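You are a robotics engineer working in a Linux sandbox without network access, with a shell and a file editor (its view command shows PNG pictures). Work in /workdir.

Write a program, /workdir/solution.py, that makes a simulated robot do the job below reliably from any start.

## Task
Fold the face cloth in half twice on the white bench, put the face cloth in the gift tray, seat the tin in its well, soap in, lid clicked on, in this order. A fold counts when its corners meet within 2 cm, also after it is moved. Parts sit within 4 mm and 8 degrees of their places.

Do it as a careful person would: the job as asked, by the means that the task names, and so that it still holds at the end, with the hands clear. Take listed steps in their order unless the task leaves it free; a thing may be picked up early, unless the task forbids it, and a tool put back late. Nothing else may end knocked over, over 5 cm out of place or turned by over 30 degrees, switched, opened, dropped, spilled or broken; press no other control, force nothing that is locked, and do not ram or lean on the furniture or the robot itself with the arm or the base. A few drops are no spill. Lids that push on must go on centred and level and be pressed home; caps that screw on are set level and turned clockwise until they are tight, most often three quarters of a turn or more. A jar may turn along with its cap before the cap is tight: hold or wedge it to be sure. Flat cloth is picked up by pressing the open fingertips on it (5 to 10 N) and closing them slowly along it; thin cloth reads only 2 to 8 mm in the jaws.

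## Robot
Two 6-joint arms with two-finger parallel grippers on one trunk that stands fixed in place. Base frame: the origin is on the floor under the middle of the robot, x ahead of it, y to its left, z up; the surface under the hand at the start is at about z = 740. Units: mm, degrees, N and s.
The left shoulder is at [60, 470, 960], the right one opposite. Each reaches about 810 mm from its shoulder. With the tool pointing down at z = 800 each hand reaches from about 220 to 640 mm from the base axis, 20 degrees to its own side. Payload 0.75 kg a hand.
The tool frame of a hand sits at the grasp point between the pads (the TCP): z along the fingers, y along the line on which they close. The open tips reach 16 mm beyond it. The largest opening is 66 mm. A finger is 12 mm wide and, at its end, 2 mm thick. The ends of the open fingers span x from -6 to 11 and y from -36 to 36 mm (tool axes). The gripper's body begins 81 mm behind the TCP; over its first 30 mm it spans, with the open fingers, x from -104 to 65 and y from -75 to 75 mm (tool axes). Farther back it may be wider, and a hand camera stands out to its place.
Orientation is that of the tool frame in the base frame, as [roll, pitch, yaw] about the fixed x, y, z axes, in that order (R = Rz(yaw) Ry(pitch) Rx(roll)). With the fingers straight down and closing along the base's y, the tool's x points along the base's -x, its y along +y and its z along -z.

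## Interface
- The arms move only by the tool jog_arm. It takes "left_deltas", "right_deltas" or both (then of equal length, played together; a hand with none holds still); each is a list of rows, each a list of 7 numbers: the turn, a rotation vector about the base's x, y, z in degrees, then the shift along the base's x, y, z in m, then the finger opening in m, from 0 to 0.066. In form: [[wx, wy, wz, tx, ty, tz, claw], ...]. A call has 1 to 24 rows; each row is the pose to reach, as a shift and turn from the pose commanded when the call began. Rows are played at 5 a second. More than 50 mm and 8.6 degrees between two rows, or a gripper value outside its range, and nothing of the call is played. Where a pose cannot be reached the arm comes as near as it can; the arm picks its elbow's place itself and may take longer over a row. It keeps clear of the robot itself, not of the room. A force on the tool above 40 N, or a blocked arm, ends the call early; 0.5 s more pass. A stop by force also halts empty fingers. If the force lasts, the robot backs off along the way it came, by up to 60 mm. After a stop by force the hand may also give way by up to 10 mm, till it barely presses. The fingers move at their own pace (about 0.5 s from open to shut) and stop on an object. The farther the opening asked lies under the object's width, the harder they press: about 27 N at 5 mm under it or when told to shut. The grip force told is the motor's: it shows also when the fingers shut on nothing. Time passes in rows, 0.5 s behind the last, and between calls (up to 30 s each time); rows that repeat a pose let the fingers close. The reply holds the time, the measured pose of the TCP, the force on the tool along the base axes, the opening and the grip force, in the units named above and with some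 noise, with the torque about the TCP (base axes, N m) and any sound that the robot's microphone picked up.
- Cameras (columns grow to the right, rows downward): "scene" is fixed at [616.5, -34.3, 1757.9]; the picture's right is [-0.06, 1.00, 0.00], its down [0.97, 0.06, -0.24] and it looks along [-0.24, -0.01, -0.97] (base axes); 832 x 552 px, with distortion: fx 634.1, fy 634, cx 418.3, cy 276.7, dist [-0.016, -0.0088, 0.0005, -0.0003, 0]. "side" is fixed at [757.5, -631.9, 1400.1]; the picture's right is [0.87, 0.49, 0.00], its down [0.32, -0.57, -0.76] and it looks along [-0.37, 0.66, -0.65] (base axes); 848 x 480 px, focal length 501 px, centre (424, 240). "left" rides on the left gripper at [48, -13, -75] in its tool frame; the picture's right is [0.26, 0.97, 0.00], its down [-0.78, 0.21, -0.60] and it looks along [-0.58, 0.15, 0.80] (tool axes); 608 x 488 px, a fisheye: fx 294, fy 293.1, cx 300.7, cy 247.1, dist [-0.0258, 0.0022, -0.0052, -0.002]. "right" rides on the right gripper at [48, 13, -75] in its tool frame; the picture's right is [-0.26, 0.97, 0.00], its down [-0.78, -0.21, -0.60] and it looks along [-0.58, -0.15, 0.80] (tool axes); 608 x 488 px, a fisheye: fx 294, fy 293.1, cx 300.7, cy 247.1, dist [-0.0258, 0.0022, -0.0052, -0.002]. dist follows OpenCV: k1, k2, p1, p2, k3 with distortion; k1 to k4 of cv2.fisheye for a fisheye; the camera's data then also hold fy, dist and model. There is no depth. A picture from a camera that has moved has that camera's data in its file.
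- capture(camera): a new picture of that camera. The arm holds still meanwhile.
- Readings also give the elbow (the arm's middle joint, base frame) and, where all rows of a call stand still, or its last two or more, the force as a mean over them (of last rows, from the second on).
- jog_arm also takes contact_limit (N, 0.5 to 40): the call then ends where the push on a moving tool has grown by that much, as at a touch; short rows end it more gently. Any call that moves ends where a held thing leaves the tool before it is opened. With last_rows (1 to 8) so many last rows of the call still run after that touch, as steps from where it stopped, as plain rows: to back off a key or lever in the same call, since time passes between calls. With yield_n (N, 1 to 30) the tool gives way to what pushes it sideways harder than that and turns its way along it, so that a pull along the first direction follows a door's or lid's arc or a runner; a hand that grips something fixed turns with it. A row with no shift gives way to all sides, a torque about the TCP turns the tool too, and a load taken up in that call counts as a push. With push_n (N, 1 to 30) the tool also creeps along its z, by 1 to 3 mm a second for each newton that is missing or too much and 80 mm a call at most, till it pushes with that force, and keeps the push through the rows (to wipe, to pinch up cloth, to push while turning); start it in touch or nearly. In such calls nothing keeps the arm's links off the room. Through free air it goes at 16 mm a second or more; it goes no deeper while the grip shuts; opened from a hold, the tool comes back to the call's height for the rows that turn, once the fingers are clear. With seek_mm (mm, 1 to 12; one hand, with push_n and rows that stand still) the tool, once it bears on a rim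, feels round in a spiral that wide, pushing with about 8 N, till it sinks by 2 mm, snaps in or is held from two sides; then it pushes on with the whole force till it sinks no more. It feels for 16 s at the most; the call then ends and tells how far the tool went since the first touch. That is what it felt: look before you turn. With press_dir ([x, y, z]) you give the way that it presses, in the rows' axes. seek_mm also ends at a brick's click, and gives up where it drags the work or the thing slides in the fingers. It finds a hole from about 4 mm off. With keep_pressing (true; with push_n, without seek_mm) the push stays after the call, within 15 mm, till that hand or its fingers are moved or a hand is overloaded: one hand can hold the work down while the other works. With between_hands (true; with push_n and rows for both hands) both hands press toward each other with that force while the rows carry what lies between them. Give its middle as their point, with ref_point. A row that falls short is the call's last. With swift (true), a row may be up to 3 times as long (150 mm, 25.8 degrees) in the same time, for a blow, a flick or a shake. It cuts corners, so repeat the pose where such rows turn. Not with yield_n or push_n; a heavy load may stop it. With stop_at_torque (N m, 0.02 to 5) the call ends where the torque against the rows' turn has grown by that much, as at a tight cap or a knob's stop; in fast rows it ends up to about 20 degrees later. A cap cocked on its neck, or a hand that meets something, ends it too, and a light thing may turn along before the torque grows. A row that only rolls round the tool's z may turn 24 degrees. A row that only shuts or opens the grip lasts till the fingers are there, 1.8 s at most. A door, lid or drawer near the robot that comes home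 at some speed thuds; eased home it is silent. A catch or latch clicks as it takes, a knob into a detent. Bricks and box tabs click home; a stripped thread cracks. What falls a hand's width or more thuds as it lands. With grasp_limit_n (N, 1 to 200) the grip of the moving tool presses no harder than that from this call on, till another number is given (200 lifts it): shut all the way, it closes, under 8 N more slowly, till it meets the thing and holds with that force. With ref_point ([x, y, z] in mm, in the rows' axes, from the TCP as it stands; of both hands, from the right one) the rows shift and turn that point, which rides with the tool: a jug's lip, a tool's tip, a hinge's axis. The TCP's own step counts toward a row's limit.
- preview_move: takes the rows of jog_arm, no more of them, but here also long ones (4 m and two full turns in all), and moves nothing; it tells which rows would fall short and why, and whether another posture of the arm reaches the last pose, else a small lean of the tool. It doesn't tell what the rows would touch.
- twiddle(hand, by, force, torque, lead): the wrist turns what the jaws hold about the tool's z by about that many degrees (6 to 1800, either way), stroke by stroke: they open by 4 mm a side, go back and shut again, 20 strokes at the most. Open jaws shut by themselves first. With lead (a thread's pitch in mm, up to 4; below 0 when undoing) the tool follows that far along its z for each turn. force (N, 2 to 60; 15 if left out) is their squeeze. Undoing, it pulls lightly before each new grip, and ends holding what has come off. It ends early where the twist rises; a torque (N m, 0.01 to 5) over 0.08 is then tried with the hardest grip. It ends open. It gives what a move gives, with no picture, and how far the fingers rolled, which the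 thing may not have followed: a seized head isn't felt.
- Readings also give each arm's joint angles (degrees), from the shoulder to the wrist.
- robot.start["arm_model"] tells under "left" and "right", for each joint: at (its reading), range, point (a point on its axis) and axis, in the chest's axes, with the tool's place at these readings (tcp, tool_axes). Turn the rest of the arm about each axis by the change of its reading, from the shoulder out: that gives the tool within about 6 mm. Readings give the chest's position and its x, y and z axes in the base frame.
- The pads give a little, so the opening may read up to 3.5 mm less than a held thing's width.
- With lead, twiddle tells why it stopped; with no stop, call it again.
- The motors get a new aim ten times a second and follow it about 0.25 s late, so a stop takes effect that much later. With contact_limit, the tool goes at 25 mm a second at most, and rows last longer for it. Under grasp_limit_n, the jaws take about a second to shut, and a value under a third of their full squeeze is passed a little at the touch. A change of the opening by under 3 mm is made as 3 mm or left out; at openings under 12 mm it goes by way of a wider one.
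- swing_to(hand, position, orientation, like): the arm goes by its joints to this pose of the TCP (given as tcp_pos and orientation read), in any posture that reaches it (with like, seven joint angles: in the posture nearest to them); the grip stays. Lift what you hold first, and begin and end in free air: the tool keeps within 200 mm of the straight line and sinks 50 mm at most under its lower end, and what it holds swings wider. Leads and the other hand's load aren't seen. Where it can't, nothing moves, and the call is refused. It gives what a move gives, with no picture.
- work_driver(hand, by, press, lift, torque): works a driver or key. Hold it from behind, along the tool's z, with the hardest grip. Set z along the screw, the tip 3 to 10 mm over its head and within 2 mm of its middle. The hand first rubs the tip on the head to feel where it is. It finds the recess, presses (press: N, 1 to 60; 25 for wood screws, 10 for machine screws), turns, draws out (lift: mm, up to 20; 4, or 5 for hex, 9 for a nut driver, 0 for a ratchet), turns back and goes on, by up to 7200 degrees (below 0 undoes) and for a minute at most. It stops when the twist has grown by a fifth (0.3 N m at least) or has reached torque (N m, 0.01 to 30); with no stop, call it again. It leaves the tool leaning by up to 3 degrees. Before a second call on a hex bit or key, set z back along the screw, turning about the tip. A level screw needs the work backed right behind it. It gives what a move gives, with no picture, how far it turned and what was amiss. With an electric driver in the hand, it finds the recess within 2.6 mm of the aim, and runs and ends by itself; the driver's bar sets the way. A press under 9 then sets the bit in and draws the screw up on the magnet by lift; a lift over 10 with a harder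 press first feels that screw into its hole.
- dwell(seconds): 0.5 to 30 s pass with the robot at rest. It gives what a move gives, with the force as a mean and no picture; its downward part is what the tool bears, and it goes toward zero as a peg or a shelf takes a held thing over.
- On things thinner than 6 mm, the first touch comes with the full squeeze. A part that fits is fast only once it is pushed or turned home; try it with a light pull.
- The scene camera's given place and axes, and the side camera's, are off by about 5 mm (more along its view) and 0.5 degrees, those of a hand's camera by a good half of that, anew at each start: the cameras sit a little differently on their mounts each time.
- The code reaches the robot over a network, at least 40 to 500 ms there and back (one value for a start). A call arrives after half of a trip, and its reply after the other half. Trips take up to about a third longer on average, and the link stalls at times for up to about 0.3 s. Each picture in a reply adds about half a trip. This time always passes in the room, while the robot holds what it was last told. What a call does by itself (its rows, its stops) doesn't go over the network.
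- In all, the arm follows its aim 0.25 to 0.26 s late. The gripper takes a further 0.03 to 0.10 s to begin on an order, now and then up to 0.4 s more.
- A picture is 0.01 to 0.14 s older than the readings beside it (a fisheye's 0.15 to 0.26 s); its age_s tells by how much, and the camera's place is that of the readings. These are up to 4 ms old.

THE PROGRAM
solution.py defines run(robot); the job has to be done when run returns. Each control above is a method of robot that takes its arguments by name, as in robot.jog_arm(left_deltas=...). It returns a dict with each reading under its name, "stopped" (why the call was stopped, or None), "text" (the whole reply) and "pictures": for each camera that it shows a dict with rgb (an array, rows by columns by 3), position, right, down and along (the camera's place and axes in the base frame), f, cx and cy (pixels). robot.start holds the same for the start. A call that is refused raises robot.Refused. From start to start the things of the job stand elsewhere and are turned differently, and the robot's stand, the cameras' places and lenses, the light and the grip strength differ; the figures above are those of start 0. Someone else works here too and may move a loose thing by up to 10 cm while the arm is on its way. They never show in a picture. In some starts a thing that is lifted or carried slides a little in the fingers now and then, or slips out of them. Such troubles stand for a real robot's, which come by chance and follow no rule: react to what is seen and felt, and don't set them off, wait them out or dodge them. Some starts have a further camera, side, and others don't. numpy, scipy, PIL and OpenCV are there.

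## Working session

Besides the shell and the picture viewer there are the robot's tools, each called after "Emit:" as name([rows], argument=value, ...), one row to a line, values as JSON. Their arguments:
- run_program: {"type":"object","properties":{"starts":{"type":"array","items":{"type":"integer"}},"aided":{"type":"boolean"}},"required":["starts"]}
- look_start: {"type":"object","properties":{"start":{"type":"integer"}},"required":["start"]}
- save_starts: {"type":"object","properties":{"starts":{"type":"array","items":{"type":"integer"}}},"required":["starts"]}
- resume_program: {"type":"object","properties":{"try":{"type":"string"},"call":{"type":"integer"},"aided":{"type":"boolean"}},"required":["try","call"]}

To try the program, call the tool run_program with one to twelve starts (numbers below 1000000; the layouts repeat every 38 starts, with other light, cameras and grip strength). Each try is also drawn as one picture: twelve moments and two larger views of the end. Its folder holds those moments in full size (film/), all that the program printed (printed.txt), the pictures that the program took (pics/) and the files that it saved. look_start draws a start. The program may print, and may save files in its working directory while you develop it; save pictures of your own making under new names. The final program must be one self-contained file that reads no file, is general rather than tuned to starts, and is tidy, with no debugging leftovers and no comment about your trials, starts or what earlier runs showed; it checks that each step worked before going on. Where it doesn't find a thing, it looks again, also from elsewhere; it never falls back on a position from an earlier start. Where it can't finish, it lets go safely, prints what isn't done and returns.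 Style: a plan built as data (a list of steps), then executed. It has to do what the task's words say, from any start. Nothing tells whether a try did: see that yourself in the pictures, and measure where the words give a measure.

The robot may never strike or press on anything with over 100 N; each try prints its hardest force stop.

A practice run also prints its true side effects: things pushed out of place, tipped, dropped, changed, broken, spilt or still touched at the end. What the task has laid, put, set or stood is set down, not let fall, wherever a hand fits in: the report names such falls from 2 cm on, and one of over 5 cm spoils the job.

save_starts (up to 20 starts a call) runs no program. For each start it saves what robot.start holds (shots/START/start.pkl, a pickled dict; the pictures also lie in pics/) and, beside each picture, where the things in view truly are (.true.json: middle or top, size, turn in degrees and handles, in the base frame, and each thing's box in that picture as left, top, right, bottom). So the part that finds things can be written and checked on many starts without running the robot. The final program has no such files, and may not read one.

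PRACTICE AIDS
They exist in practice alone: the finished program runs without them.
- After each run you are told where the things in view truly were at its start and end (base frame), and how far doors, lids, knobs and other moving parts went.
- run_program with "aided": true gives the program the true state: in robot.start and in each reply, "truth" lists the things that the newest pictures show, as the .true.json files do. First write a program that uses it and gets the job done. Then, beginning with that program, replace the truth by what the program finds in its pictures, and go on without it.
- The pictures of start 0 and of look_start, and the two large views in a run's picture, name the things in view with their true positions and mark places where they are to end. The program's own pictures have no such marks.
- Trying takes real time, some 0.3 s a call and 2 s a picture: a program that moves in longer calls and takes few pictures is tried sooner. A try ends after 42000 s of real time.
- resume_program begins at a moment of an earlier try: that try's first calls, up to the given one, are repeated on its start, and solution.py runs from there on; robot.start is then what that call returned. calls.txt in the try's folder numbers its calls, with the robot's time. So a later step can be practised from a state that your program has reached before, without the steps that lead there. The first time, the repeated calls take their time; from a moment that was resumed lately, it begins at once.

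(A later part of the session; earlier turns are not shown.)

```bash
cd /workdir; cat src/e_arm.py; cat src/f_cal.py
```

```text
# ---------------------------------------------------------------- the arms

def tool_pose(target, azimuth, lean=0.0, roll=0.0, point=(0, 0, 0)):
    """Puts a point of the tool frame on the target, with the hand facing the azimuth.

    lean swings the fingertips forward about the line on which they close, roll swings them to the left.
    """
    rotation = turn(UP * azimuth) @ turn([roll, 0, 0]) @ turn([0, -lean, 0]) @ np.diag([-1.0, 1.0, -1.0])
    return frame(target - rotation @ np.asarray(point, float), rotation)


def waypoints(start, goals, step, swing):
    """Poses of each hand in equally many even steps from start through the goals."""
    poses = {hand: [] for hand in goals}
    for ends in zip(*goals.values()):
        ends = dict(zip(goals, ends))
        gaps = {hand: step_between(start[hand], ends[hand]) for hand in goals}
        count = int(max(max(np.linalg.norm(gap[:3]) / step, np.linalg.norm(gap[3:]) / swing) for gap in gaps.values())) + 1
        for hand in goals:
            poses[hand] += [nudged(start[hand], gaps[hand] * (k + 1) / count) for k in range(count)]
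        start = ends
    return poses


class Arm:
    """An arm's joints, with what is learnt about where its tool and camera truly are."""

    def __init__(self, hand, start):
        model = start["arm_model"][hand]
        chest = frame(start["chest position"], np.array(start["chest axes"], float).T)
        self.hand = hand
        self.moving = [i for i, axis in enumerate(model["axis"]) if np.any(axis)]
        self.rest = np.array(model["at"], float)[self.moving]
        self.limits = np.array(model["range"], float)[self.moving]
        self.points = place(chest, model["point"])[self.moving]
        self.axes = unit(np.array(model["axis"], float)[self.moving]) @ chest[:3, :3].T
        u, _, v = np.linalg.svd(np.array(model["tool_axes"], float).T)
        self.rest_pose = chest @ frame(model["tcp"], u @ v)
        self.shoulder = self.points[1]
        self.offsets, self.shift, self.lead = np.zeros(6), np.zeros(3), np.zeros(6)
        self.read(start)
        self.opening = float(np.clip(self.width, 0, OPEN))
        self.stated_mount = self.mount = inverse(self.forward(self.joints)[0]) @ stated_pose(start["pictures"][hand])

    def read(self, reply):
        self.joints = np.array(reply[self.hand + "_joint angles"], float)[self.moving]
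        self.width = float(reply[self.hand + "_grip_width"])
        self.force = np.array(reply[self.hand + "_force"], float)
        roll, pitch, yaw = reply[self.hand + "_orientation"]
        stated = frame(reply[self.hand + "_tcp_pos"], turn([0, 0, yaw]) @ turn([0, pitch, 0]) @ turn([roll, 0, 0]))
        self.joints = self.backward(stated, self.joints)

    def forward(self, joints):
        """The tool pose by the arm's model, and its change per degree of each joint."""
        chain, axes, points = np.eye(4), [], []
        for axis, point, angle in zip(self.axes, self.points, joints - self.rest):
            axes.append(chain[:3, :3] @ axis)
            points.append(place(chain, point))
            rotation = turn(axis * angle)
            chain = chain @ frame(point - rotation @ point, rotation)
        pose = chain @ self.rest_pose
        return pose, np.hstack([np.radians(np.cross(axes, pose[:3, 3] - points)), axes]).T

    def backward(self, pose, joints):
        for _ in range(25):
            reached, slopes = self.forward(joints)
            gap = step_between(reached, pose)
            if np.abs(gap).max() < 0.005:
                break
            joints = joints + np.clip(np.linalg.solve(slopes.T @ slopes + 1e-3 * np.eye(6), slopes.T @ gap), -15, 15)
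        return joints

    def true_pose(self, joints):
        return moved(self.forward(joints + self.offsets)[0], self.shift)

    @property
    def pose(self):
        return self.true_pose(self.joints)

    @property
    def tips(self):
        return place(self.pose, FINGERTIPS)

    def reaches(self, pose, spare=0.0):
        return np.linalg.norm(place(pose, WRIST) - self.shoulder) <= REACH - spare

    def toward(self, point):
        return azimuth_of(point - self.shoulder)

    def least_lean(self, poses_at, least=0, most=45):
        """The smallest lean at which all the poses that poses_at(lean) lists are within reach."""
        for lean in range(least, most + 1):
            if all(self.reaches(pose) for pose in poses_at(lean)):
                return lean
        raise Trouble("out of the %s hand's reach" % self.hand)

    def margin(self, goals):
        """By how many degrees the joints stay clear of their stops, and the wrist of being straight, on the way."""
        if not all(self.reaches(pose) for pose in goals):
            return -90.0
        joints = np.array([entry[1] for entry in self.commands(waypoints({0: self.pose}, {0: goals}, 60, 12)[0])])
        stops = np.minimum(joints - self.limits[:, 0], self.limits[:, 1] - joints).min()
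        return min(2 * stops - 16, np.abs(joints[:, 4]).min() - 12)

    def commands(self, poses):
        """For each true pose: the command that leads every joint by its play, the joints and that lead."""
        joints, lead, plan = self.joints, self.lead, []
        for pose in poses:
            goal = self.backward(moved(pose, -self.shift), joints + self.offsets) - self.offsets
            joints, lead = goal, np.clip(lead + 12 * (goal - joints), -PLAY, PLAY)
            plan.append((self.forward(joints + lead)[0], joints, lead))
        return plan


class Rig:
    """The robot, moved and seen through in the true world frame."""

    def __init__(self, robot):
        self.robot = robot
        self.arms = {hand: Arm(hand, robot.start) for hand in HANDS}
        self.left, self.right = self.arms["left"], self.arms["right"]
        self.fixed = {name: stated_pose(picture) for name, picture in robot.start["pictures"].items() if name not in HANDS}

    def jog(self, rows, **options):
        try:
            reply = self.robot.jog_arm(**{hand + "_deltas": rows[hand] for hand in rows}, **options)
        except self.robot.Refused as refusal:
            raise Trouble("move refused: %s" % refusal)
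        for arm in self.arms.values():
            arm.read(reply)
        for hand in rows:
            self.arms[hand].opening = rows[hand][-1][6] * 1000
        return reply

    def follow(self, goals, step=34.0, opening=None, hold=0, **options):
        """Takes the hands through their lists of poses. Only a move with a contact limit may end early."""
        poses = waypoints({hand: self.arms[hand].pose for hand in goals}, goals, step, 6.5)
        count = len(next(iter(poses.values())))
        plans = {hand: self.arms[hand].commands(poses[hand]) for hand in goals}
        before = {hand: self.arms[hand].forward(self.arms[hand].joints + self.arms[hand].lead)[0] for hand in goals}
        commands = waypoints(before, {hand: [entry[0] for entry in plans[hand]] for hand in goals}, 49.0, 8.4)
        for hand in goals:
            commands[hand] += commands[hand][-1:] * hold
        total = len(next(iter(commands.values())))
        for first in range(0, total, 24):
            rows = {}
            for hand in goals:
                claw = (self.arms[hand].opening if opening is None else opening) / 1000
                steps = [step_between(before[hand], pose) for pose in commands[hand][first:first + 24]]
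                rows[hand] = [[*map(float, gap[3:]), *map(float, gap[:3] / 1000), float(claw)] for gap in steps]
                before[hand] = commands[hand][first:first + 24][-1]
            reply = self.jog(rows, **options)
            if reply["stopped"]:
                break
        for hand in goals:
            _, joints, lead = plans[hand][count - 1]
            arm = self.arms[hand]
            arm.lead = np.clip(lead + (0 if reply["stopped"] else joints - arm.joints), -PLAY, PLAY)
        if reply["stopped"] and "contact_limit" not in options:
            raise Trouble("move stopped: %s" % reply["stopped"])
        return reply

    def go(self, goals, within=3.0, tries=5, **options):
        """Follows the poses, then corrects until the hands are that close to the last ones."""
        self.follow(goals, **options)
        for _ in range(tries):
            off = {hand: poses[-1:] for hand, poses in goals.items() if self.distance(hand, poses[-1]) > within}
            if not off:
                return
            self.follow(off, hold=1)

    def settle(self, hand, pose, within=1.0, tries=4):
        """Comes down onto the pose with every joint running the same way each time, so that its play does not matter."""
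        arm = self.arms[hand]
        above, goal = (entry[1] for entry in arm.commands([moved(pose, UP * 12), pose]))
        way = np.where(goal > above - 0.05, 1, -1)
        run_up = way * np.maximum(np.abs(goal - above), 2.8 * PLAY + 0.5)
        for _ in range(tries):
            self.follow({hand: [arm.true_pose(goal - run_up * share) for share in (1, 1, 0.7, 0.45, 0.25, 0.1, 0)]}, hold=2)
            arm.lead = way * PLAY
            miss = arm.tips - place(pose, FINGERTIPS)
            if np.linalg.norm(miss * [1, 1, 0.6]) < within:
                break

    def distance(self, hand, pose):
        gap = step_between(self.arms[hand].pose, pose)
        return max(np.linalg.norm(gap[:3]), np.linalg.norm(gap[3:]))

    def grip(self, hands, opening, rows=2, **options):
        return self.jog({hand: [[0.0] * 6 + [opening / 1000]] * rows for hand in hands}, **options)

    def look(self, camera, mask=True):
        picture = self.robot.capture(camera=camera)["pictures"][camera]
        if camera not in HANDS:
            return View(picture, self.fixed[camera])
        arm = self.arms[camera]
        arm.joints = arm.backward(stated_pose(picture) @ inverse(arm.stated_mount), arm.joints)
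        view = View(picture, arm.pose @ arm.mount)
        for body in finger_bodies(arm.width) if mask else ():
            view.hide(place(arm.pose, body))
        return view


# ---------------------------------------------------------------- getting ready

class Job:
    """The robot and what is known about the work so far."""

    def __init__(self, robot):
        self.rig = Rig(robot)
        self.tray = None

    def park(self, hands=HANDS):
        """Lifts the hands and takes them out to their own sides, clear of the work and of the cameras' view."""
        goals = {}
        for hand in hands:
            arm = self.rig.arms[hand]
            rest = tool_pose(level(arm.shoulder + [280, SIDE[hand] * 10, 0], BENCH + 230), 0)
            lifted = moved(arm.pose, UP * max(0, BENCH + 130 - arm.pose[2, 3]))
            while not arm.reaches(lifted):
                lifted = moved(lifted, -5 * heading(arm.toward(lifted[:3, 3])))
            if self.rig.distance(hand, rest) > 25:
                goals[hand] = [lifted, rest]
        if goals:
            self.rig.follow(goals, step=44, hold=1)

    def aim(self, hand, target, distance, swing=0.0, lean=10):
        """A pose within reach whose camera has the target in the free part of its picture."""
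        arm = self.rig.arms[hand]
        for extra in range(0, 300, 20):
            for angle in range(lean, 51, 2):
                pose = tool_pose(target, arm.toward(target) + swing, angle,
                                 point=(30 - 0.22 * (distance + extra + 75), 0, distance + extra))
                if arm.reaches(pose, 8):
                    return pose
        raise Trouble("no view within reach")

    def survey_cloth(self, height=3.0):
        self.park()
        self.scene = self.rig.look("scene")
        outline = cloth_outline(self.scene, height)
        if outline is None:
            raise Trouble("the cloth was not found")
        return outline


def sight(job, hand, target, locate):
    """Views a landmark from three sides. Returns the joints and its pose in the camera's frame for each.

    The fingers in these pictures show how the camera sits on the hand.
    """
    rig, arm = job.rig, job.rig.arms[hand]
    views = []
    for swing, lean, distance in ((0, 20, 200), (25, 30, 230), (-25, 14, 220)):
        rig.follow({hand: [job.aim(hand, target, distance, swing, lean)]}, step=44, opening=OPEN, hold=2)
        views.append((rig.look(hand, mask=False), arm.joints))
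    job.park([hand])
    fingers = fit_shape([view.posed(arm.stated_mount) for view, _ in views], finger_edges, np.eye(4),
                        [2.5] * 3 + [0.2] * 3, (28, 20, 12, 8, 5, 3, 2), arm.stated_mount[:3, 3])
    if fingers.support < 0.6:
        raise Trouble("the %s fingers were not recognised" % hand)
    arm.mount = inverse(fingers.pose) @ arm.stated_mount
    sightings = []
    for view, joints in views:
        view.pose = arm.true_pose(joints) @ arm.mount
        for body in finger_bodies(OPEN):
            view.hide(place(arm.true_pose(joints), body))
        fit = locate(view)
        if fit and fit.support > 0.55 and fit.seen > 0.4:
            sightings.append((joints, inverse(view.pose) @ fit.pose))
    if len(sightings) < 2:
        raise Trouble("the %s hand did not see its landmark" % hand)
    return sightings


def adjust(arm, sightings, landmark, freedom):
    """Learns the arm's errors from sightings of a landmark on the bench, and returns where that truly lies."""
    mount = arm.mount

    def located(x):
        return nudged(landmark, np.array([x[0], x[1], 0, 0, 0, x[2]]))

    def misfit(x):
        arm.offsets, arm.shift, arm.mount = x[3:9], x[9:12], nudged(mount, x[12:])
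        gaps = [step_between(arm.true_pose(joints) @ arm.mount @ seen, located(x)) for joints, seen in sightings]
        return (np.array(gaps) / [0.7, 0.7, 0.7, 0.2, 0.2, 0.2]).ravel()

    spread = freedom + [0.5, 0.4, 0.4, 2, 2, 2] + [3] * 3 + [0.4] * 3 + [0.2] * 3
    x = np.zeros(len(spread))
    for scale in (100, 10, 2):
        x = solve(misfit, x, spread, scale, rounds=3)
    if np.abs(misfit(x)).max() > 8:
        arm.offsets, arm.shift = np.zeros(6), np.zeros(3)
        raise Trouble("the %s hand's views do not agree" % arm.hand)
    return located(x)


def calibrate_left(job):
    """Learns how the left arm and the scene camera are off, with the tray as their common landmark."""
    rig = job.rig
    job.park()
    rough = find_tray(rig.look("scene"), [15, 15, 8, 0.5, 0.5, 5])
    if not rough:
        raise Trouble("the tray was not found")
    yaw = azimuth_of(rough.pose[:3, 0])
    guess = frame(level(rough.pose[:3, 3], BENCH), turn(UP * yaw))
    sightings = sight(job, "left", guess[:3, 3], lambda view: find_tray(view, [20, 20, 15, 3, 3, 5], yaw))
    job.tray = adjust(rig.left, sightings, guess, [8, 8, 1])
    scene = rig.look("scene")
    fit = fit_tray([scene], job.tray, [5, 5, 8, 0.5, 0.5, 0.5], scene.pose[:3, 3])
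    if fit.support < 0.55:
        raise Trouble("the tray has moved")
    rig.fixed["scene"] = job.tray @ inverse(fit.pose) @ scene.pose


def calibrate_right(job):
    """Learns how the right arm is off, with the cloth as the landmark."""
    outline = job.survey_cloth()
    landmark = frame(outline.mean(0))
    edges = [outline_edge(outline - outline.mean(0))]
    sightings = sight(job, "right", landmark[:3, 3], lambda view: fit_shape(
        [view], lambda _eye: edges, landmark, [20, 20, 15, 3, 3, 5], (45, 30, 15, 8, 4, 3, 2)))
    adjust(job.rig.right, sightings, landmark, [1, 1, 0.2])
```

```bash
cd /workdir; cat src/g_fold.py; cat dev/hooks.py; cat dev/x8.py
```

```text
# ---------------------------------------------------------------- folding

P = dict(op1=40, out1=7, roll1=3, back1=37, low1=14, rel1=26, sweep1=5, side1=8, wide1=10, op2=50, out2=8, roll2=6, gx2=68, back2=35, shift2=-3, low2=22, rel2=30, sweep2=5,
         op3=66, out3=5, gx3=32, roll3=14, end3=28, push3=8, z3=10, keep3=0, press3=0, away3=0)
LAYER = 4.5
ARC = ((136, 94), (96, 87), (60, 68), (32, 41), (12, 16), (0, 0))   # how far short of its goal and above it a hem travels


def edge_point(outline, point, outward):
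    """Where the outline ends in that direction, on the line through the point."""
    band = outline[np.abs((outline - point) @ np.cross(UP, outward)) < 6]
    return level(point + outward * np.max((band - point) @ outward), BENCH) if len(band) else level(point, BENCH)


def reaching(arm, point, azimuth, least=0, roll=0.0):
    """The most upright pose within reach that has the fingertips on the point."""
    def pose(lean):
        return tool_pose(point, azimuth, lean, roll, FINGERTIPS)
    return pose(arm.least_lean(lambda lean: [pose(lean)], least))


def pinch(job, grips, opening, layers, push=6):
    """Lowers the open fingers onto the cloth, presses and closes them along it."""
    rig = job.rig
    rig.go({hand: [moved(pose, UP * (LAYER * layers + 16))]
            for hand, pose in grips.items()}, within=2, opening=opening, hold=1)
    for hand, pose in grips.items():
        arm, press = rig.arms[hand], dict(push_n=push, press_dir=[0, 0, -1])
        rig.follow({hand: [moved(arm.pose, UP * (pose[2, 3] + layers - arm.pose[2, 3]))]}, step=6)
        for _ in range(4):
            height = arm.pose[2, 3]
            rig.grip([hand], opening, 3, **press)
            if height - arm.pose[2, 3] < 2 and arm.force[2] > push - 1:
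                break
        rig.jog({hand: [[0.0] * 6 + [share * opening / 1000] for share in (1, 0.8, 0.6, 0.4, 0)]}, grasp_limit_n=200, **press)


def fold_away(job):
    """The first fold: both hands take the near corners, draw the cloth within reach and lay them on the far ones."""
    rig = job.rig
    outline = job.survey_cloth()
    corners = corners_of(outline)
    near_edge, right_edge = bench_edges(job.scene, outline)
    things = clutter(job.scene)
    things = things[(np.abs(things[:, 0] - near_edge - 130) < 110) & (things[:, 1] > outline[:, 1].mean())]
    left_limit = max(min(20, things[:, 1].min(initial=1e3) - 30), right_edge + 320)
    far_limit = max(near_edge + 190, 460)
    across = unit(corners[0] - corners[1])
    azimuth = azimuth_of(across) - 90
    ahead, grips = heading(azimuth), {}
    for hand, corner in zip(HANDS, corners):
        point = edge_point(outline, corner - SIDE[hand] * across * 20, -ahead) + ahead * (P["op1"] / 2 - P["out1"])
        grips[hand] = reaching(rig.arms[hand], point, azimuth - 90 * SIDE[hand], 10, SIDE[hand] * P["roll1"])
    rig.follow({hand: [moved(grips[hand], UP * 110)] for hand in HANDS}, opening=P["op1"])
    pinch(job, grips, P["op1"], 1)
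    span = (rig.left.tips - rig.right.tips) @ across + P["wide1"]
    offset = ((rig.left.tips + rig.right.tips) / 2 - corners[:2].mean(0)) @ across + P["side1"]
    rig.follow({hand: [moved(grips[hand], UP * 45)] for hand in HANDS}, step=15)
    probe(job, "lift1")

    def hem(middle, azimuth):
        return {hand: reaching(rig.arms[hand], middle + SIDE[hand] * heading(azimuth + 90) * span / 2,
                               azimuth - 90 * SIDE[hand], 10) for hand in HANDS}

    def both(stations):
        return {hand: [station[hand] for station in stations] for hand in HANDS}

    start_x = max(near_edge - 10, min(corners[:2, 0].mean(), far_limit - 290))
    rig.follow(both([hem(np.array([start_x, left_limit - 151, BENCH + 30]), 0),
                     hem(np.array([far_limit - 226, left_limit - 151, BENCH + 125]), 0)]), step=20, hold=1)
    far = corners_of(cloth_outline(rig.look("scene")), 0)[2:]
    azimuth = azimuth_of(far[1] - far[0]) - 90
    ahead = heading(azimuth)
    goal = level(far.mean(0), BENCH + P["low1"]) - ahead * P["back1"] + heading(azimuth + 90) * offset
    probe(job, "drag", far)
    arc = [hem(goal - ahead * back + UP * height, azimuth) for back, height in ARC]
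    extra = {hand: np.interp(rig.arms[hand].width, [2.65, 2.95], [15, 0]) for hand in HANDS}
    rig.go({hand: [moved(station[hand], ahead * extra[hand]) for station in arc] for hand in HANDS}, within=3, step=20, hold=1)
    slid = dict.fromkeys(HANDS, 0.0)
    for _ in range(4):
        ends = {hand: cloth_end(rig.look(hand), corner, ahead, -SIDE[hand] * np.arange(4, 30, 2)) or 0.0
                for hand, corner in zip(HANDS, far[::-1])}
        note("ends", ends, extra)
        if max(ends[hand] - slid[hand] for hand in HANDS) < 4:
            break
        slid = {hand: max(ends[hand], slid[hand]) for hand in HANDS}
        rig.go({hand: [moved(station[hand], ahead * (slid[hand] + extra[hand])) for station in arc[-2:]] for hand in HANDS},
               within=3, step=15, hold=1)
    probe(job, "down1", slid)
    rig.grip(HANDS, P["rel1"])
    rig.follow({hand: [moved(arc[-1][hand], ahead * (slid[hand] + extra[hand] + P["sweep1"]) + UP * 25), arc[-4][hand]]
                for hand in HANDS}, step=20)


def fold_across(job):
    """The second fold: the right hand takes the middle of the right edge and lays it on the left one."""
    rig, arm = job.rig, job.rig.right
    outline = job.survey_cloth(6.0)
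    corners = corners_of(outline)
    probe(job, "fold1", corners)
    across = unit(corners[3] - corners[2])
    azimuth = azimuth_of(across) - 90
    ahead = heading(azimuth)
    point = edge_point(outline, corners[2] - ahead * P["gx2"], -across) + across * (P["op2"] / 2 - P["out2"])
    grip = reaching(arm, point, azimuth, 0, P["roll2"])
    rig.follow({"right": [moved(grip, UP * 90)], "left": [job.aim("left", corners[3] - across * 10, 220, -15, 25)]}, opening=P["op2"])
    pinch(job, {"right": grip}, P["op2"], 2, 7)
    offset = ahead * ((arm.tips - corners[2]) @ ahead + P["shift2"]) - across * P["back2"] + UP * P["low2"]
    rig.follow({"right": [moved(grip, UP * 35 + across * 20)]}, step=15)
    probe(job, "lift2")
    corner, stations = level(corners[3], BENCH), ((205, 55), (175, 78)) + ARC[:-2]
    rig.follow({"right": [reaching(arm, corner + offset - across * back + UP * height, azimuth) for back, height in stations]},
               step=20, hold=1)
    stations = ARC[-2:]
    for _ in range(3):
        view = rig.look("left")
        left = cloth_end(view, corner + UP * 3, across, np.arange(8, 30, 2)) or 0.0
        far = cloth_end(view, corner + UP * 6 + across * left, ahead, -np.arange(6, 22, 2)) or 0.0
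        corner = corner + across * left + ahead * far
        gap = corner + offset - arm.tips
        probe(job, "aim2", (corner, gap))
        if gap @ across < 4.5 and gap[2] > -15:
            break
        rig.follow({"right": [reaching(arm, corner + offset - across * back + UP * height, azimuth) for back, height in stations]},
                   step=15, hold=1)
        stations = ((0, 0),)
    probe(job, "down2")
    rig.grip(["right"], P["rel2"])
    rig.follow({"right": [reaching(arm, corner + offset + across * P["sweep2"] + UP * 25, azimuth),
                          reaching(arm, corner + offset + UP * 90 - across * 40, azimuth)]}, step=20)


def carry_cloth(job, again=False):
    """The left hand takes all layers at the open side and lays the cloth into the tray's compartment."""
    rig, arm = job.rig, job.rig.left
    outline = job.survey_cloth(10.0 + again * TRAY_FLOOR)
    corners = corners_of(outline, azimuth_of(job.tray[:3, 0]) + 90 if again else None)
    probe(job, "fold2", corners)
    azimuth = azimuth_of(corners[3] - corners[0])
    ahead, across = heading(azimuth), heading(azimuth + 90)
    half = P["op3"] / 2 * np.array([np.cos(np.radians(P["roll3"])), np.sin(np.radians(P["roll3"]))])
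    point = edge_point(outline, corners[3] - ahead * P["gx3"], across) - across * (half[0] - P["out3"]) + UP * (half[1] + again * TRAY_FLOOR)
    offset = (point - corners.mean(0)) @ ahead
    yaw = azimuth_of(job.tray[:3, 0]) + 90
    middle = place(job.tray, (COMPARTMENT_X, 0, TRAY_FLOOR))
    stations = [(point, azimuth), (point + UP * 60 - across * 10, azimuth), (point + UP * 175 - across * 10, azimuth)]
    stations += [(middle + heading(yaw) * offset + heading(yaw + 90) * (P["end3"] - back) + UP * height, yaw)
                 for back, height in ((85, 180), (70, 125), (45, 85), (20, 50), (5, 25), (0, P["z3"]))]
    lean = arm.least_lean(lambda lean: [tool_pose(*stations[end], lean, -P["roll3"], FINGERTIPS) for end in (0, -1)])
    grip, *path = [reaching(arm, *station, lean, -P["roll3"]) for station in stations]
    rig.follow({"left": [moved(grip, UP * 90)]}, opening=P["op3"])
    pinch(job, {"left": grip}, P["op3"], 4, P["push3"])
    probe(job, "pinch3")
    rig.follow({"left": path[:2]}, step=15)
    rig.follow({"left": path[2:3]}, step=22, hold=1)
    probe(job, "over3")
    rig.go({"left": path[3:]}, within=2.5, tries=3, step=15, hold=1)
    probe(job, "down3", yaw)
    outward = heading(yaw + 90)
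    press = dict(push_n=P["press3"], press_dir=[0, 0, -1]) if P["press3"] else {}
    rig.jog({"left": [[0.0] * 3 + [*map(float, outward * P["keep3"] * (opening - 11) / 2000), opening / 1000]
                      for opening in (18, 28, 38, 48, 58, 66, 66)]}, **press)
    probe(job, "open3")
    rig.follow({"left": [moved(arm.pose, UP * 30 + outward * P["away3"]), moved(arm.pose, UP * 100)]}, step=20)
    job.park()
    probe(job, "carried")


# ---- dev hooks
import pickle, builtins, sys, traceback, time as _time
np.set_printoptions(precision=1, suppress=True, linewidth=200)
_OUT = open('out.txt', 'w')
def note(*a): builtins.print(*a, file=_OUT, flush=True)
class Spy:
    def __init__(s, robot):
        s.robot, s.start, s.Refused, s.log, s.truth, s.time = robot, robot.start, robot.Refused, [], {}, 0
        s.take(robot.start)
    def take(s, r):
        tr = r.get('truth')
        if isinstance(tr, dict): tr = tr['things']
        for t in tr or []:
            if 'centre' in t or t['name'] == 'white bench': s.truth[t['name']] = t
        s.time = r.get('time', s.time)
    def __getattr__(s, name):
        def call(**k):
            r = getattr(s.robot, name)(**k); s.take(r)
            s.log.append((name, k, r))
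            if name == 'capture': note(len(s.log), 'capture', k['camera'])
            else:
                hs = [h for h in HANDS if h + '_deltas' in k]
                note(len(s.log), name, 't', r.get('time'), {a: b for a, b in k.items() if 'deltas' not in a} or '',
                     *['%s n%d %s F%s w%s' % (h[0], len(k[h + '_deltas']), np.array(r[h + '_tcp_pos']), np.array(r[h + '_force']), r[h + '_grip_width']) for h in hs], r['stopped'] or '')
            return r
        return call
LAYOUTS={(528, -172): 0, (504, -229): 1, (535, -55): 2, (547, -192): 3, (502, -126): 4, (569, -114): 5, (519, -187): 6, (561, -174): 7, (515, -216): 8, (456, -69): 9, (541, -204): 10, (516, -167): 11, (496, -126): 12, (450, -85): 13, (570, -78): 14, (480, -226): 15, (510, -221): 16, (486, -248): 17, (524, -122): 18, (516, -221): 19, (559, -143): 20, (504, -21): 21, (517, -96): 22, (467, -146): 23, (525, -134): 24, (550, -177): 25, (521, -64): 26, (471, -132): 27, (498, -128): 28, (501, -223): 29, (464, -2): 30, (434, -138): 31, (486, -108): 32, (501, -93): 33, (495, -196): 34, (539, -171): 35, (533, -148): 36, (532, -252): 37}
def layout():
    c=[t for t in (SPY.start['truth']['things'] if isinstance(SPY.start['truth'],dict) else SPY.start['truth']) if t['name']=='face cloth'][0]['centre']
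    return LAYOUTS[min(LAYOUTS,key=lambda k:abs(k[0]-c[0])+abs(k[1]-c[1]))]
def run(robot):
    global SPY
    SPY = Spy(robot); job = Job(SPY); SPY.job = job; SPY.extra = {}
    try: experiment(job)
    except Exception: builtins.print(traceback.format_exc().split('\n')[-2][-200:]); note(traceback.format_exc())
    finally:
        for e in SPY.log:
            for p in e[2].get('pictures', {}).values(): p.pop('rgb', None)
        cal = {h: (a.offsets, a.shift, a.mount) for h, a in job.rig.arms.items()}
        st = {**SPY.start, "pictures": {c: {k: v for k, v in p.items() if k != "rgb"} for c, p in SPY.start["pictures"].items()}}
        pickle.dump(dict(start=st, log=SPY.log, cal=cal, fixed=job.rig.fixed, tray=job.tray, extra=SPY.extra), open('log.pkl', 'wb'))
def prepare(job):
    calibrate_left(job); t=SPY.truth['gift tray']; SPY.W=job.tray@inverse(frame(level(t['centre'],740),turn(UP*t['yaw']))); SPY.W=frame(job.tray[:3,3]-level(t['centre'],740))
    calibrate_right(job); tcorners(); note('cal',job.rig.right.offsets,job.rig.right.shift,SPY.W[:3,3])
ORDER=[]
def tcorners():
    c=np.array(SPY.truth['face cloth']['own_corners'],float)
    if not ORDER:
        a=np.degrees(np.arctan2(*(c-c.mean(0))[:,[1,0]].T)); ORDER.extend(int(np.argmin(np.abs(wrapped(a-t)))) for t in (135,-135,-45,45))
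    return place(SPY.W,c[ORDER])
def I(a): return ' '.join('%d'%round(x) for x in np.ravel(a))
def probe(job,tag,data=None):
    rig=job.rig
    for c in {'pinch3':['left'],'down3':['left']}.get(tag,[]): rig.look(c)
    c=tcorners(); tips={h:a.tips for h,a in rig.arms.items()}
    SPY.extra.setdefault('probe',[]).append((tag,len(SPY.log),c,tips,{h:a.width for h,a in rig.arms.items()},data,SPY.truth['face cloth']['top_z'],dict(P)))
    note('##',tag,c.round().tolist(),tips,data)
    if tag=='fold1': print(tag,*[I((c[k]-c[3-k])[:2]) for k in (0,1)],sep='|',end=' ')
    if tag in('fold2','end'): print(*[I((c[k]-c[3])[:2]) for k in (0,1,2)],'=%d'%np.linalg.norm(c[:,None,:2]-c[:,:2],axis=2).max(),sep='|',end=' ')
def pleat(job,again):
    rig,arm=job.rig,job.rig.left
    outline=job.survey_cloth(10.0+again*TRAY_FLOOR); yaw=azimuth_of(job.tray[:3,0])+90
    corners=corners_of(outline,yaw if again else None); probe(job,'fold2',corners)
    az=azimuth_of(corners[3]-corners[0]); A,B=heading(az),heading(az+90)
    d=np.array([76-P['cx'],76-P['cy'],0.])
    if P['az']==0: point=edge_point(outline,corners[3]-A*P['cx'],B)-B*P['cy']
    else: point=edge_point(outline,corners[3]-B*P['cy'],A)-A*P['cx']
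    point=level(point,BENCH+again*TRAY_FLOOR+10)
    goal=place(job.tray,(COMPARTMENT_X,0,TRAY_FLOOR+14))+turn(UP*yaw)@d*0.6; e=turn(UP*yaw)@d; top=110+np.linalg.norm(d)*1.3
    st=[(point,az),(point+UP*50-turn(UP*az)@d*.2,az),(point+UP*top-turn(UP*az)@d*.2,az)]+[(goal-e*b+UP*h*top,yaw) for b,h in(((1.5,1),(1.25,.68),(.8,.45),(.35,.24),(.1,.09),(0,0)),((1.5,1),(1.1,.7),(.45,.48),(0,.3),(0,.12),(0,0)))[P['late']]]
    st=[(p,a+P['az']) for p,a in st]
    lean=arm.least_lean(lambda l:[tool_pose(*st[k],l,0,FINGERTIPS) for k in(0,-1)],(32 if P['az']==0 else 18)*again)
    grip,*path=[reaching(arm,*s,lean) for s in st]
    rig.follow({'left':[moved(grip,UP*90)]},opening=P['op3'])
    rig.go({'left':[moved(grip,UP*26)]},within=2,hold=1)
    press=dict(push_n=P['push3'],press_dir=[0,0,-1]); rig.follow({'left':[moved(arm.pose,UP*(grip[2,3]+3-arm.pose[2,3]))]},step=6)
    for _ in range(4):
        h=arm.pose[2,3]; rig.grip(['left'],P['op3'],3,**press)
        if h-arm.pose[2,3]<2 and arm.force[2]>P['push3']-1: break
    rig.jog({'left':[[0.]*3+[*map(float,-B*P['keep']*min(1-k,.75)*.033),k*P['op3']/1000] for k in(1,.88,.76,.64,.52,.4,.2,0)]},grasp_limit_n=200,**press)
    probe(job,'pinch3')
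    rig.follow({'left':path[:2]},step=15); rig.follow({'left':path[2:3]},step=22,hold=1); probe(job,'over3')
    rig.go({'left':path[3:]},within=2.5,tries=3,step=15,hold=1); probe(job,'down3',yaw)
    press=dict(push_n=P['press3'],press_dir=[0,0,-1]) if P['press3'] else {}
    w=arm.width; rig.jog({'left':[[0.]*6+[float(w+(P['op3']-w)*k)/1000] for k in(.1,.25,.4,.55,.7,.85,.999,.999)]},**press); probe(job,'open3')
    rig.follow({'left':[moved(arm.pose,UP*30),moved(arm.pose,UP*100)]},step=20); job.park(); probe(job,'carried')
VARIANTS=[dict(),dict(cy=41),dict(push3=14),dict(cx=30,cy=44,push3=12,late=1),dict(az=-90,cx=46,cy=40,push3=10),dict(cy=44,push3=10,keep=1,late=1)]
STARTS=[0,2,9,12,5,13,15,26,31,33,21,17]
def experiment(job):
    k=STARTS.index(layout()); P.update(press3=5,cx=40,cy=48,az=0,late=0,keep=0); base=dict(P)
    prepare(job); fold_away(job); fold_across(job)
    for cycle in range(3):
        v=(k+2*cycle+(k>5)*(cycle>0))%6; P.update(base); P.update(VARIANTS[v],variant=v)
        try: pleat(job,cycle>0)
        except Trouble as e:
            print(e); P.update(base); P.update(VARIANTS[4],variant=4); SPY.extra['probe'].pop(); pleat(job,cycle>0)
    job.rig.look('scene'); probe(job,'end')
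```

```bash
cd /workdir; cat src/b_view.py src/d_cloth.py
```

```text
# ---------------------------------------------------------------- pictures

def stated_pose(picture):
    u, _, v = np.linalg.svd(np.array([picture["right"], picture["down"], picture["along"]], float).T)
    return frame(picture["position"], u @ v)


def sample(image, pixels):
    """Image values at fractional pixels, given as an array of rows x columns x 2."""
    return cv2.remap(image, pixels.astype(np.float32), None, cv2.INTER_LINEAR, borderMode=cv2.BORDER_CONSTANT)


class Chart:
    """A grid on a level plane, for looking at a picture as from straight above."""

    def __init__(self, height, cell, area=WORK_AREA):
        self.cell, self.origin = cell, np.array([area[0], area[2], height])
        x, y = np.meshgrid(np.arange(area[0], area[1], cell), np.arange(area[2], area[3], cell))
        self.points = np.dstack([x, y, np.full_like(x, height)]).astype(float)

    @classmethod
    def around(cls, point, radius, cell):
        return cls(point[2], cell, (point[0] - radius, point[0] + radius, point[1] - radius, point[1] + radius))

    def world(self, cells):
        cells = np.asarray(cells, float)
        return self.origin + self.cell * np.concatenate([cells, 0 * cells[..., :1]], -1)


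class View:
    """A picture, its lens and the pose of the camera that took it."""

    def __init__(self, picture, pose):
        self.pose = pose
        self.focal = np.array([picture["f"], picture.get("fy", picture["f"])], float)
        self.centre = np.array([picture["cx"], picture["cy"]], float)
        self.fisheye = picture.get("model") == "fisheye"
        self.dist = np.array(picture.get("dist", [0.0] * 5), float)
        self.rgb = cv2.GaussianBlur(np.asarray(picture["rgb"], np.float32)[..., :3], (0, 0), 0.7)
        self.clear = np.zeros(self.rgb.shape[:2], np.uint8)
        self.clear[2:-2, 2:-2] = 1
        if self.fisheye:
            rows, columns = np.indices(self.clear.shape)
            self.clear[np.hypot(columns - self.centre[0], rows - self.centre[1]) > self.focal[0]] = 0
        red, green, blue = np.moveaxis((self.rgb + 6) / self.bench_colour(), 2, 0)
        self.warm = (red - blue) / (red + blue)
        self.teal = (green - red) / (green + red)
        self.yellow = (green - blue) / (green + blue)
        self.light = (red + green + blue) / 3
        self.tone = np.sqrt(np.dstack([red, green, blue]))
        self.brown, self.gold, self.green = red - blue, green - blue, green - red
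        self.shade = np.sqrt(self.light)
        self.dim = np.minimum(self.rgb.max(2), 110) / 400

    def bench_colour(self):
        colours = sample(self.rgb, self.project(Chart(BENCH, 8.0).points)).reshape(-1, 3)
        colours = colours[colours.min(1) > 0.6 * colours.max(1)]
        if len(colours) < 50:
            return np.full(3, 180.0, np.float32)
        brightness = colours.sum(1)
        return np.median(colours[brightness >= np.median(brightness)], 0) + 6

    def posed(self, pose):
        view = copy.copy(self)
        view.pose = pose
        return view

    def project(self, points):
        x, y, z = np.moveaxis((np.asarray(points, float) - self.pose[:3, 3]) @ self.pose[:3, :3], -1, 0)
        k = self.dist
        if self.fisheye:
            radius = np.hypot(x, y) + 1e-9
            angle = np.minimum(np.arctan2(radius, z), 1.4)
            a = angle ** 2
            gain = angle * (1 + a * (k[0] + a * (k[1] + a * (k[2] + a * k[3])))) / radius
            x, y = x * gain, y * gain
        else:
            x, y = x / np.maximum(z, 1.0), y / np.maximum(z, 1.0)
            a = x * x + y * y
            b = np.minimum(a, 1.5)
            gain = 1 + b * (k[0] + b * (k[1] + b * k[4]))
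            x, y = (x * gain + 2 * k[2] * x * y + k[3] * (a + 2 * x * x),
                    y * gain + 2 * k[3] * x * y + k[2] * (a + 2 * y * y))
        return np.stack([x, y], -1) * self.focal + self.centre

    def hide(self, corners):
        """Marks what the convex body with these corners covers."""
        pixels = self.project(corners[:, None] + np.linspace(0, 1, 3)[:, None, None, None] * (corners - corners[:, None]))
        cv2.fillConvexPoly(self.clear, cv2.convexHull(pixels.reshape(-1, 2).round().astype(np.int32)), 0)

    def at(self, image, points):
        pixels = self.project(points)
        return sample(image, pixels) if pixels.ndim == 3 else sample(image, pixels.reshape(1, -1, 2))[0]

    def sees(self, points):
        return self.at(self.clear, points) > 0

    def across(self, edge, offsets):
        """Pixels and normals of an edge, and the picture's slope at these offsets from it."""
        pixels = self.project(edge.points)
        along = unit(self.project(edge.points + 0.1 * edge.tangents) - pixels + 1e-12)
        normals = along[:, ::-1] * [-1, 1]
        section = pixels[:, None] + normals[:, None] * offsets[:, None]
        profile = np.mean([sample(getattr(self, edge.channel), section + along[:, None] * k) for k in (-1.5, 0, 1.5)], 0)
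        slope = np.gradient(profile, offsets, axis=1)
        if slope.ndim == 3:
            return pixels, normals, np.linalg.norm(slope, axis=2)
        return pixels, normals, edge.sign * slope if edge.sign else np.abs(slope)

    def match(self, edge, reach):
        """For each point of an edge, the strongest slope within reach: its pixel, normal and whether there is one."""
        offsets = np.arange(-reach - 1, reach + 1.1, 0.5)
        pixels, normals, slope = self.across(edge, offsets)
        inner = slope[:, 1:-1]
        peaks = inner * (inner >= slope[:, :-2]) * (inner >= slope[:, 2:])
        best = 1 + np.argmax(peaks * (1 - 0.6 * (offsets[1:-1] / (reach + 1)) ** 2), 1)
        before, top, after = (slope[np.arange(len(best)), best + k] for k in (-1, 0, 1))
        offset = offsets[best] + 0.25 * np.clip((before - after) / np.minimum(before - 2 * top + after, -1e-9), -1, 1)
        found = pixels + normals * offset[:, None]
        good = (top > EDGE_SLOPE) & (top >= np.maximum(before, after)) & (np.abs(offset) < reach)
        return found, normals, good & (sample(self.clear, found[None])[0] > 0)


# An edge shows in one channel of a view, as a rise (sign 1) or fall (-1) toward its right, or either way (0).
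Edge = namedtuple("Edge", "points tangents channel sign")
Fit = namedtuple("Fit", "pose support seen")


def line(start, end, count, channel="tone", sign=0):
    start, end = np.array(start, float), np.array(end, float)
    return Edge(np.linspace(start, end, count), np.tile(unit(end - start), (count, 1)), channel, sign)


def circle(radius, height, channel="tone", sign=0, centre=(0, 0), count=48):
    angles = np.arange(count) * 2 * np.pi / count
    out = np.stack([np.cos(angles), np.sin(angles), 0 * angles], 1)
    return Edge(out * radius + [*centre, height], np.cross(UP, out), channel, sign)


def posed_edges(view, shape, pose):
    """The shape's edges that show in the view, each in the shape's frame and in the world."""
    return [(edge, edge._replace(points=place(pose, edge.points), tangents=edge.tangents @ pose[:3, :3].T))
            for edge in shape(place(inverse(pose), view.pose[:3, 3]))]


def scan_shape(view, shape, guess, spread, start):
    """Tries many steps from the guess, and returns the one that lays the shape on the most edges."""
    offsets, rows, motions = np.arange(-60.0, 61.0), [], []
    for edge, posed in posed_edges(view, shape, nudged(guess, start)):
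        pixels, normals, slope = view.across(posed, offsets)
        free = sample(view.clear, pixels[:, None] + normals[:, None] * offsets[:, None])
        rows.append(np.maximum(slope, 0) / (np.abs(slope) + 2 * EDGE_SLOPE) * free)
        motions.append([((view.project(place(nudged(guess, start + dx), edge.points)) - pixels) * normals).sum(1) / 0.01
                        for dx in np.eye(6) * 0.01])
    table, motion = np.vstack(rows).astype(np.float32), np.hstack(motions)
    random = np.random.default_rng(0)
    steps = random.normal(size=(6000, 6)) * spread
    for blur, scatter in ((2.0, 0.3), (1.5, 0.15), (1.0, 0.07), (0.7, 0.0)):
        columns = np.clip(np.rint((steps - start) @ motion).astype(int) + 60, 0, 120)
        score = cv2.GaussianBlur(table, (13, 1), blur)[np.arange(len(table)), columns].mean(1)
        best = steps[np.argsort(0.004 * ((steps / spread) ** 2).sum(1) - score)[:60]]
        steps = np.repeat(best, 60, 0) + random.normal(size=(3600, 6)) * spread * scatter
    return best[0]


def fit_shape(views, shape, guess, spread, reaches, pivot=None, start=(0,) * 6):
    """Moves a shape's edges onto those in the views, searching less widely each round.

    shape(eye) lists the edges that show from an eye in the shape's frame. In the result, support is
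    the share of the points in sight that lie on an edge, and seen is the share that is in sight.
    """
    x = np.array(start, float)
    for reach in reaches:
        pose, matches, in_sight, total = nudged(guess, x, pivot), [], 0, 0
        for view in views:
            parts = []
            for edge, posed in posed_edges(view, shape, pose):
                found, normals, good = view.match(posed, reach)
                visible = view.sees(posed.points)
                parts.append(np.hstack([edge.points, found, normals])[good & visible])
                in_sight, total = in_sight + visible.sum(), total + len(visible)
            matches.append((view, *np.hsplit(np.vstack(parts), [3, 5])))

        def misfit(step):
            trial = nudged(guess, step, pivot)
            return np.concatenate([((view.project(place(trial, points)) - found) * normals).sum(1)
                                   for view, points, found, normals in matches])

        x = solve(misfit, x, spread, max(reach / 5, 0.6), rounds=3)
    return Fit(nudged(guess, x, pivot), np.sum(np.abs(misfit(x)) < 0.8) / max(in_sight, 1), in_sight / total)


# ---------------------------------------------------------------- the fingers

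def finger_edges(_eye):
    """The outline of the fully open fingers as a hand camera sees it, in the tool frame."""
    outline = (((14.61, 13.85, -14), (9.12, 1.72, 13.6), 20), ((6.67, -0.2, 16), (0.26, -0.2, 16), 5),
               ((-1.99, 0, 13.6), (-14.09, 3.07, -24), 24))
    return [line(*(np.add([start, end], [0, OPEN / 2, 0]) * [1, side, 1]), count, "dim", side)
            for side in (-1, 1) for start, end, count in outline]


def finger_bodies(opening):
    """Corners of convex bodies that hold the fingers and their knuckles, in the tool frame."""
    blade = [(10, -1.2, 17), (-2.5, -1.2, 17), (10, 2, 17), (-2.5, 2, 17), (22, -1.2, -45), (-24, 3, -45),
             (23, 30, -45), (-24, 30, -45)]
    knuckle = [(21, -1.2, -29), (21, 26, -29), (-24, 3, -45), (-24, 40, -40), (24, -1.2, -70), (24, 45, -70),
               (-40, 3, -70), (-40, 60, -70)]
    return [(np.array(body) + [0, opening / 2, 0]) * [1, side, 1] for body in (blade, knuckle) for side in (-1, 1)]


# ---------------------------------------------------------------- the tray

def tray_outline(eye):
    """The edges between tray and bench, anticlockwise."""
    x, y = TRAY_HALF
    right, left = (0 if side * eye[1] > y else TRAY_HEIGHT for side in (-1, 1))
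    closed, low = 0 if eye[0] < -x else TRAY_HEIGHT, 0 if eye[0] > x else BLOCK_HEIGHT
    sides = (((5 - x, -y, right), (x - 5, -y, right), 48), ((x, 12 - y, low), (x, y - 12, low), 34),
             ((x - 5, y, left), (5 - x, y, left), 48), ((-x, y - 5, closed), (-x, 5 - y, closed), 34))
    return [line(*side, "brown", -1) for side in sides]


def tray_edges(eye):
    x, y, top = TRAY_HALF[0] - TRAY_WALL, TRAY_HALF[1] - TRAY_WALL, TRAY_HEIGHT
    edges = tray_outline(eye) + [circle(WELL_RADIUS, BLOCK_HEIGHT, centre=(WELL_X, 0))]
    edges += [line((at, 5 - y, top), (at, y - 5, top), 30) for at in (-x, DIVIDER_X, DIVIDER_X + TRAY_WALL)]
    for side in (-y, y):
        edges += [line((5 - x, side, top), (DIVIDER_X - 5, side, top), 30), line((82, side, top), (x, side, top), 10)]
    return edges


def search_tray(view, yaws):
    """The place and turn of the wooden rectangle that has bare bench round it."""
    chart = Chart(BENCH + TRAY_HEIGHT / 2, 5.0)
    wood = (view.warm > 0.17) & (view.yellow < 0.33)
    evidence = np.where(wood, 1.0, np.where(view.light > 0.5, -1.0, 0.0)).astype(np.float32) * view.clear
    evidence = view.at(evidence, chart.points)
    grid = Chart.around(np.zeros(3), 220, chart.cell).points
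    best = (0.3, None)
    for yaw in yaws:
        beyond = (np.abs(grid @ turn(UP * yaw))[..., :2] - TRAY_HALF).max(2)
        kernel = np.select([beyond < -40, beyond < 0, beyond < 25], [0.3, 1.0, -1.0]).astype(np.float32)
        score = cv2.filter2D(evidence, -1, kernel / np.abs(kernel).sum(), borderType=cv2.BORDER_CONSTANT)
        _, peak, _, cell = cv2.minMaxLoc(score)
        if peak > best[0]:
            best = (peak, frame(level(chart.world(cell), BENCH), turn(UP * yaw)))
    return best[1]


def fit_tray(views, guess, spread, pivot=None):
    outline = fit_shape(views, tray_outline, guess, spread, (20, 12, 6, 4), pivot)
    start = step_between(*(pose @ frame(place(inverse(guess), guess[:3, 3] if pivot is None else pivot))
                           for pose in (guess, outline.pose)))
    return fit_shape(views, tray_edges, guess, spread, (4, 3, 2), pivot, start)


def find_tray(view, spread, yaw=None):
    """The tray's pose from one view, or None. yaw is its turn where that is roughly known."""
    rough = search_tray(view, range(0, 180, 4) if yaw is None else yaw + np.arange(-32, 33, 4))
    if rough is None:
        return None
    flips = (0, 180) if yaw is None else (0,)
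    fit = max((fit_tray([view], rough @ frame(rotation=turn(UP * flip)), spread) for flip in flips),
              key=lambda each: each.support)
    return fit if fit.support > 0.55 and fit.seen > 0.4 else None


# ---------------------------------------------------------------- the cloth and the bench

def cloth_mask(view, points):
    """Which of the points the cloth covers in the view."""
    teal, green = (view.at(image, points) for image in (view.teal, view.green))
    sure = (teal > 0.2) & view.sees(points)
    if sure.sum() < 50:
        return np.zeros_like(sure)
    return ((teal > 0.8 * np.median(teal[sure])) | (green > 0.5 * np.median(green[sure]))) & view.sees(points)


def cloth_outline(view, height=3.0):
    """Points round the largest teal patch, anticlockwise and about 1 mm apart, or None."""
    chart = Chart(BENCH + height, 1.0)
    patch = cv2.morphologyEx(cloth_mask(view, chart.points).astype(np.uint8), cv2.MORPH_OPEN, np.ones((3, 3)))
    contour = max(cv2.findContours(patch, cv2.RETR_EXTERNAL, cv2.CHAIN_APPROX_NONE)[0], key=cv2.contourArea, default=None)
    return chart.world(contour[::-1, 0]) if contour is not None and cv2.contourArea(contour) > 3000 else None


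def cloth_end(view, point, outward, lanes):
    """How far beyond the point the cloth ends, on lines that lie these distances to its left. None where that is hidden."""
    along = np.arange(-50.0, 60.0, 0.5)
    points = point + np.cross(UP, outward) * np.asarray(lanes, float)[:, None, None] + outward * along[:, None]
    cloth, bare = cloth_mask(view, points), view.sees(points) & (view.at(view.light, points) > 0.45)
    last = len(along) - 1 - np.argmax(cloth[:, ::-1], 1)
    ends = [along[k] for lane, k in enumerate(last) if k > 4 and cloth[lane, k - 4] and bare[lane, k + 8:k + 32].any()]
    return float(np.median(ends)) if len(ends) >= 3 else None


def outline_edge(outline, stride=8):
    tangents = unit(np.roll(outline, -4, 0) - np.roll(outline, 4, 0) + 1e-9)
    return Edge(outline[::stride], tangents[::stride], "green", -1)


def area_of(outline):
    return cv2.contourArea(outline[:, :2].astype(np.float32))


def corners_of(outline, azimuth=None):
    """The near left, near right, far right and far left corner of an outline that is about square to the azimuth."""
    if azimuth is None:
        azimuth = (cv2.minAreaRect(outline[:, :2].astype(np.float32))[2] + 45) % 90 - 45
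    corners = []
    for diagonal in (135, -135, -45, 45):
        index = np.argmax(outline @ heading(azimuth + diagonal))
        sides = [cv2.fitLine(outline[(index + way * np.arange(8, 40)) % len(outline), :2].astype(np.float32),
                             cv2.DIST_HUBER, 0, 0.01, 0.01).ravel() for way in (-1, 1)]
        normals = np.array([[-side[1], side[0]] for side in sides], float)
        crossing = np.linalg.lstsq(normals, [normal @ side[2:] for normal, side in zip(normals, sides)], rcond=None)[0]
        sharp = np.linalg.norm(crossing - outline[index, :2]) < 10
        corners.append(level(crossing, outline[index, 2]) if sharp else outline[index])
    return np.array(corners)


def bench_edges(view, inside):
    """The x of the bench's near edge and the y of its right edge, given points that lie on the bench."""
    chart = Chart(BENCH, 2.0)
    light, seen = view.at(view.light, chart.points), view.sees(chart.points)
    found = []
    for axis in (0, 1):
        places = chart.points[0, :, 0] if axis == 0 else chart.points[:, 0, 1]
        before, after = (np.roll(light, shift, 1 - axis) for shift in (1, -1))
        rise = np.clip(after - before - 0.02, 0, 0.15) * np.roll(seen, 5, 1 - axis) * (np.roll(light, -4, 1 - axis) > 0.6)
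        length = rise.sum(axis) / 0.15 * chart.cell * (places < inside[:, axis].min() - 3) * (places > places[5])
        found.append(places[np.argmax(length)] if length.max() > 100 else inside[:, axis].min())
    return found


def clutter(view):
    """Points of the bench plane that are covered by something other than the cloth."""
    chart = Chart(BENCH, 3.0)
    light, yellow, teal = (view.at(image, chart.points) for image in (view.light, view.yellow, view.teal))
    near_cloth = cv2.dilate((teal > 0.1).astype(np.uint8), np.ones((7, 7))) > 0
    covered = ((light < 0.58) | (yellow > 0.08)) & ~near_cloth & view.sees(chart.points)
    return chart.points[cv2.morphologyEx(covered.astype(np.uint8), cv2.MORPH_OPEN, np.ones((2, 2))) > 0]
```

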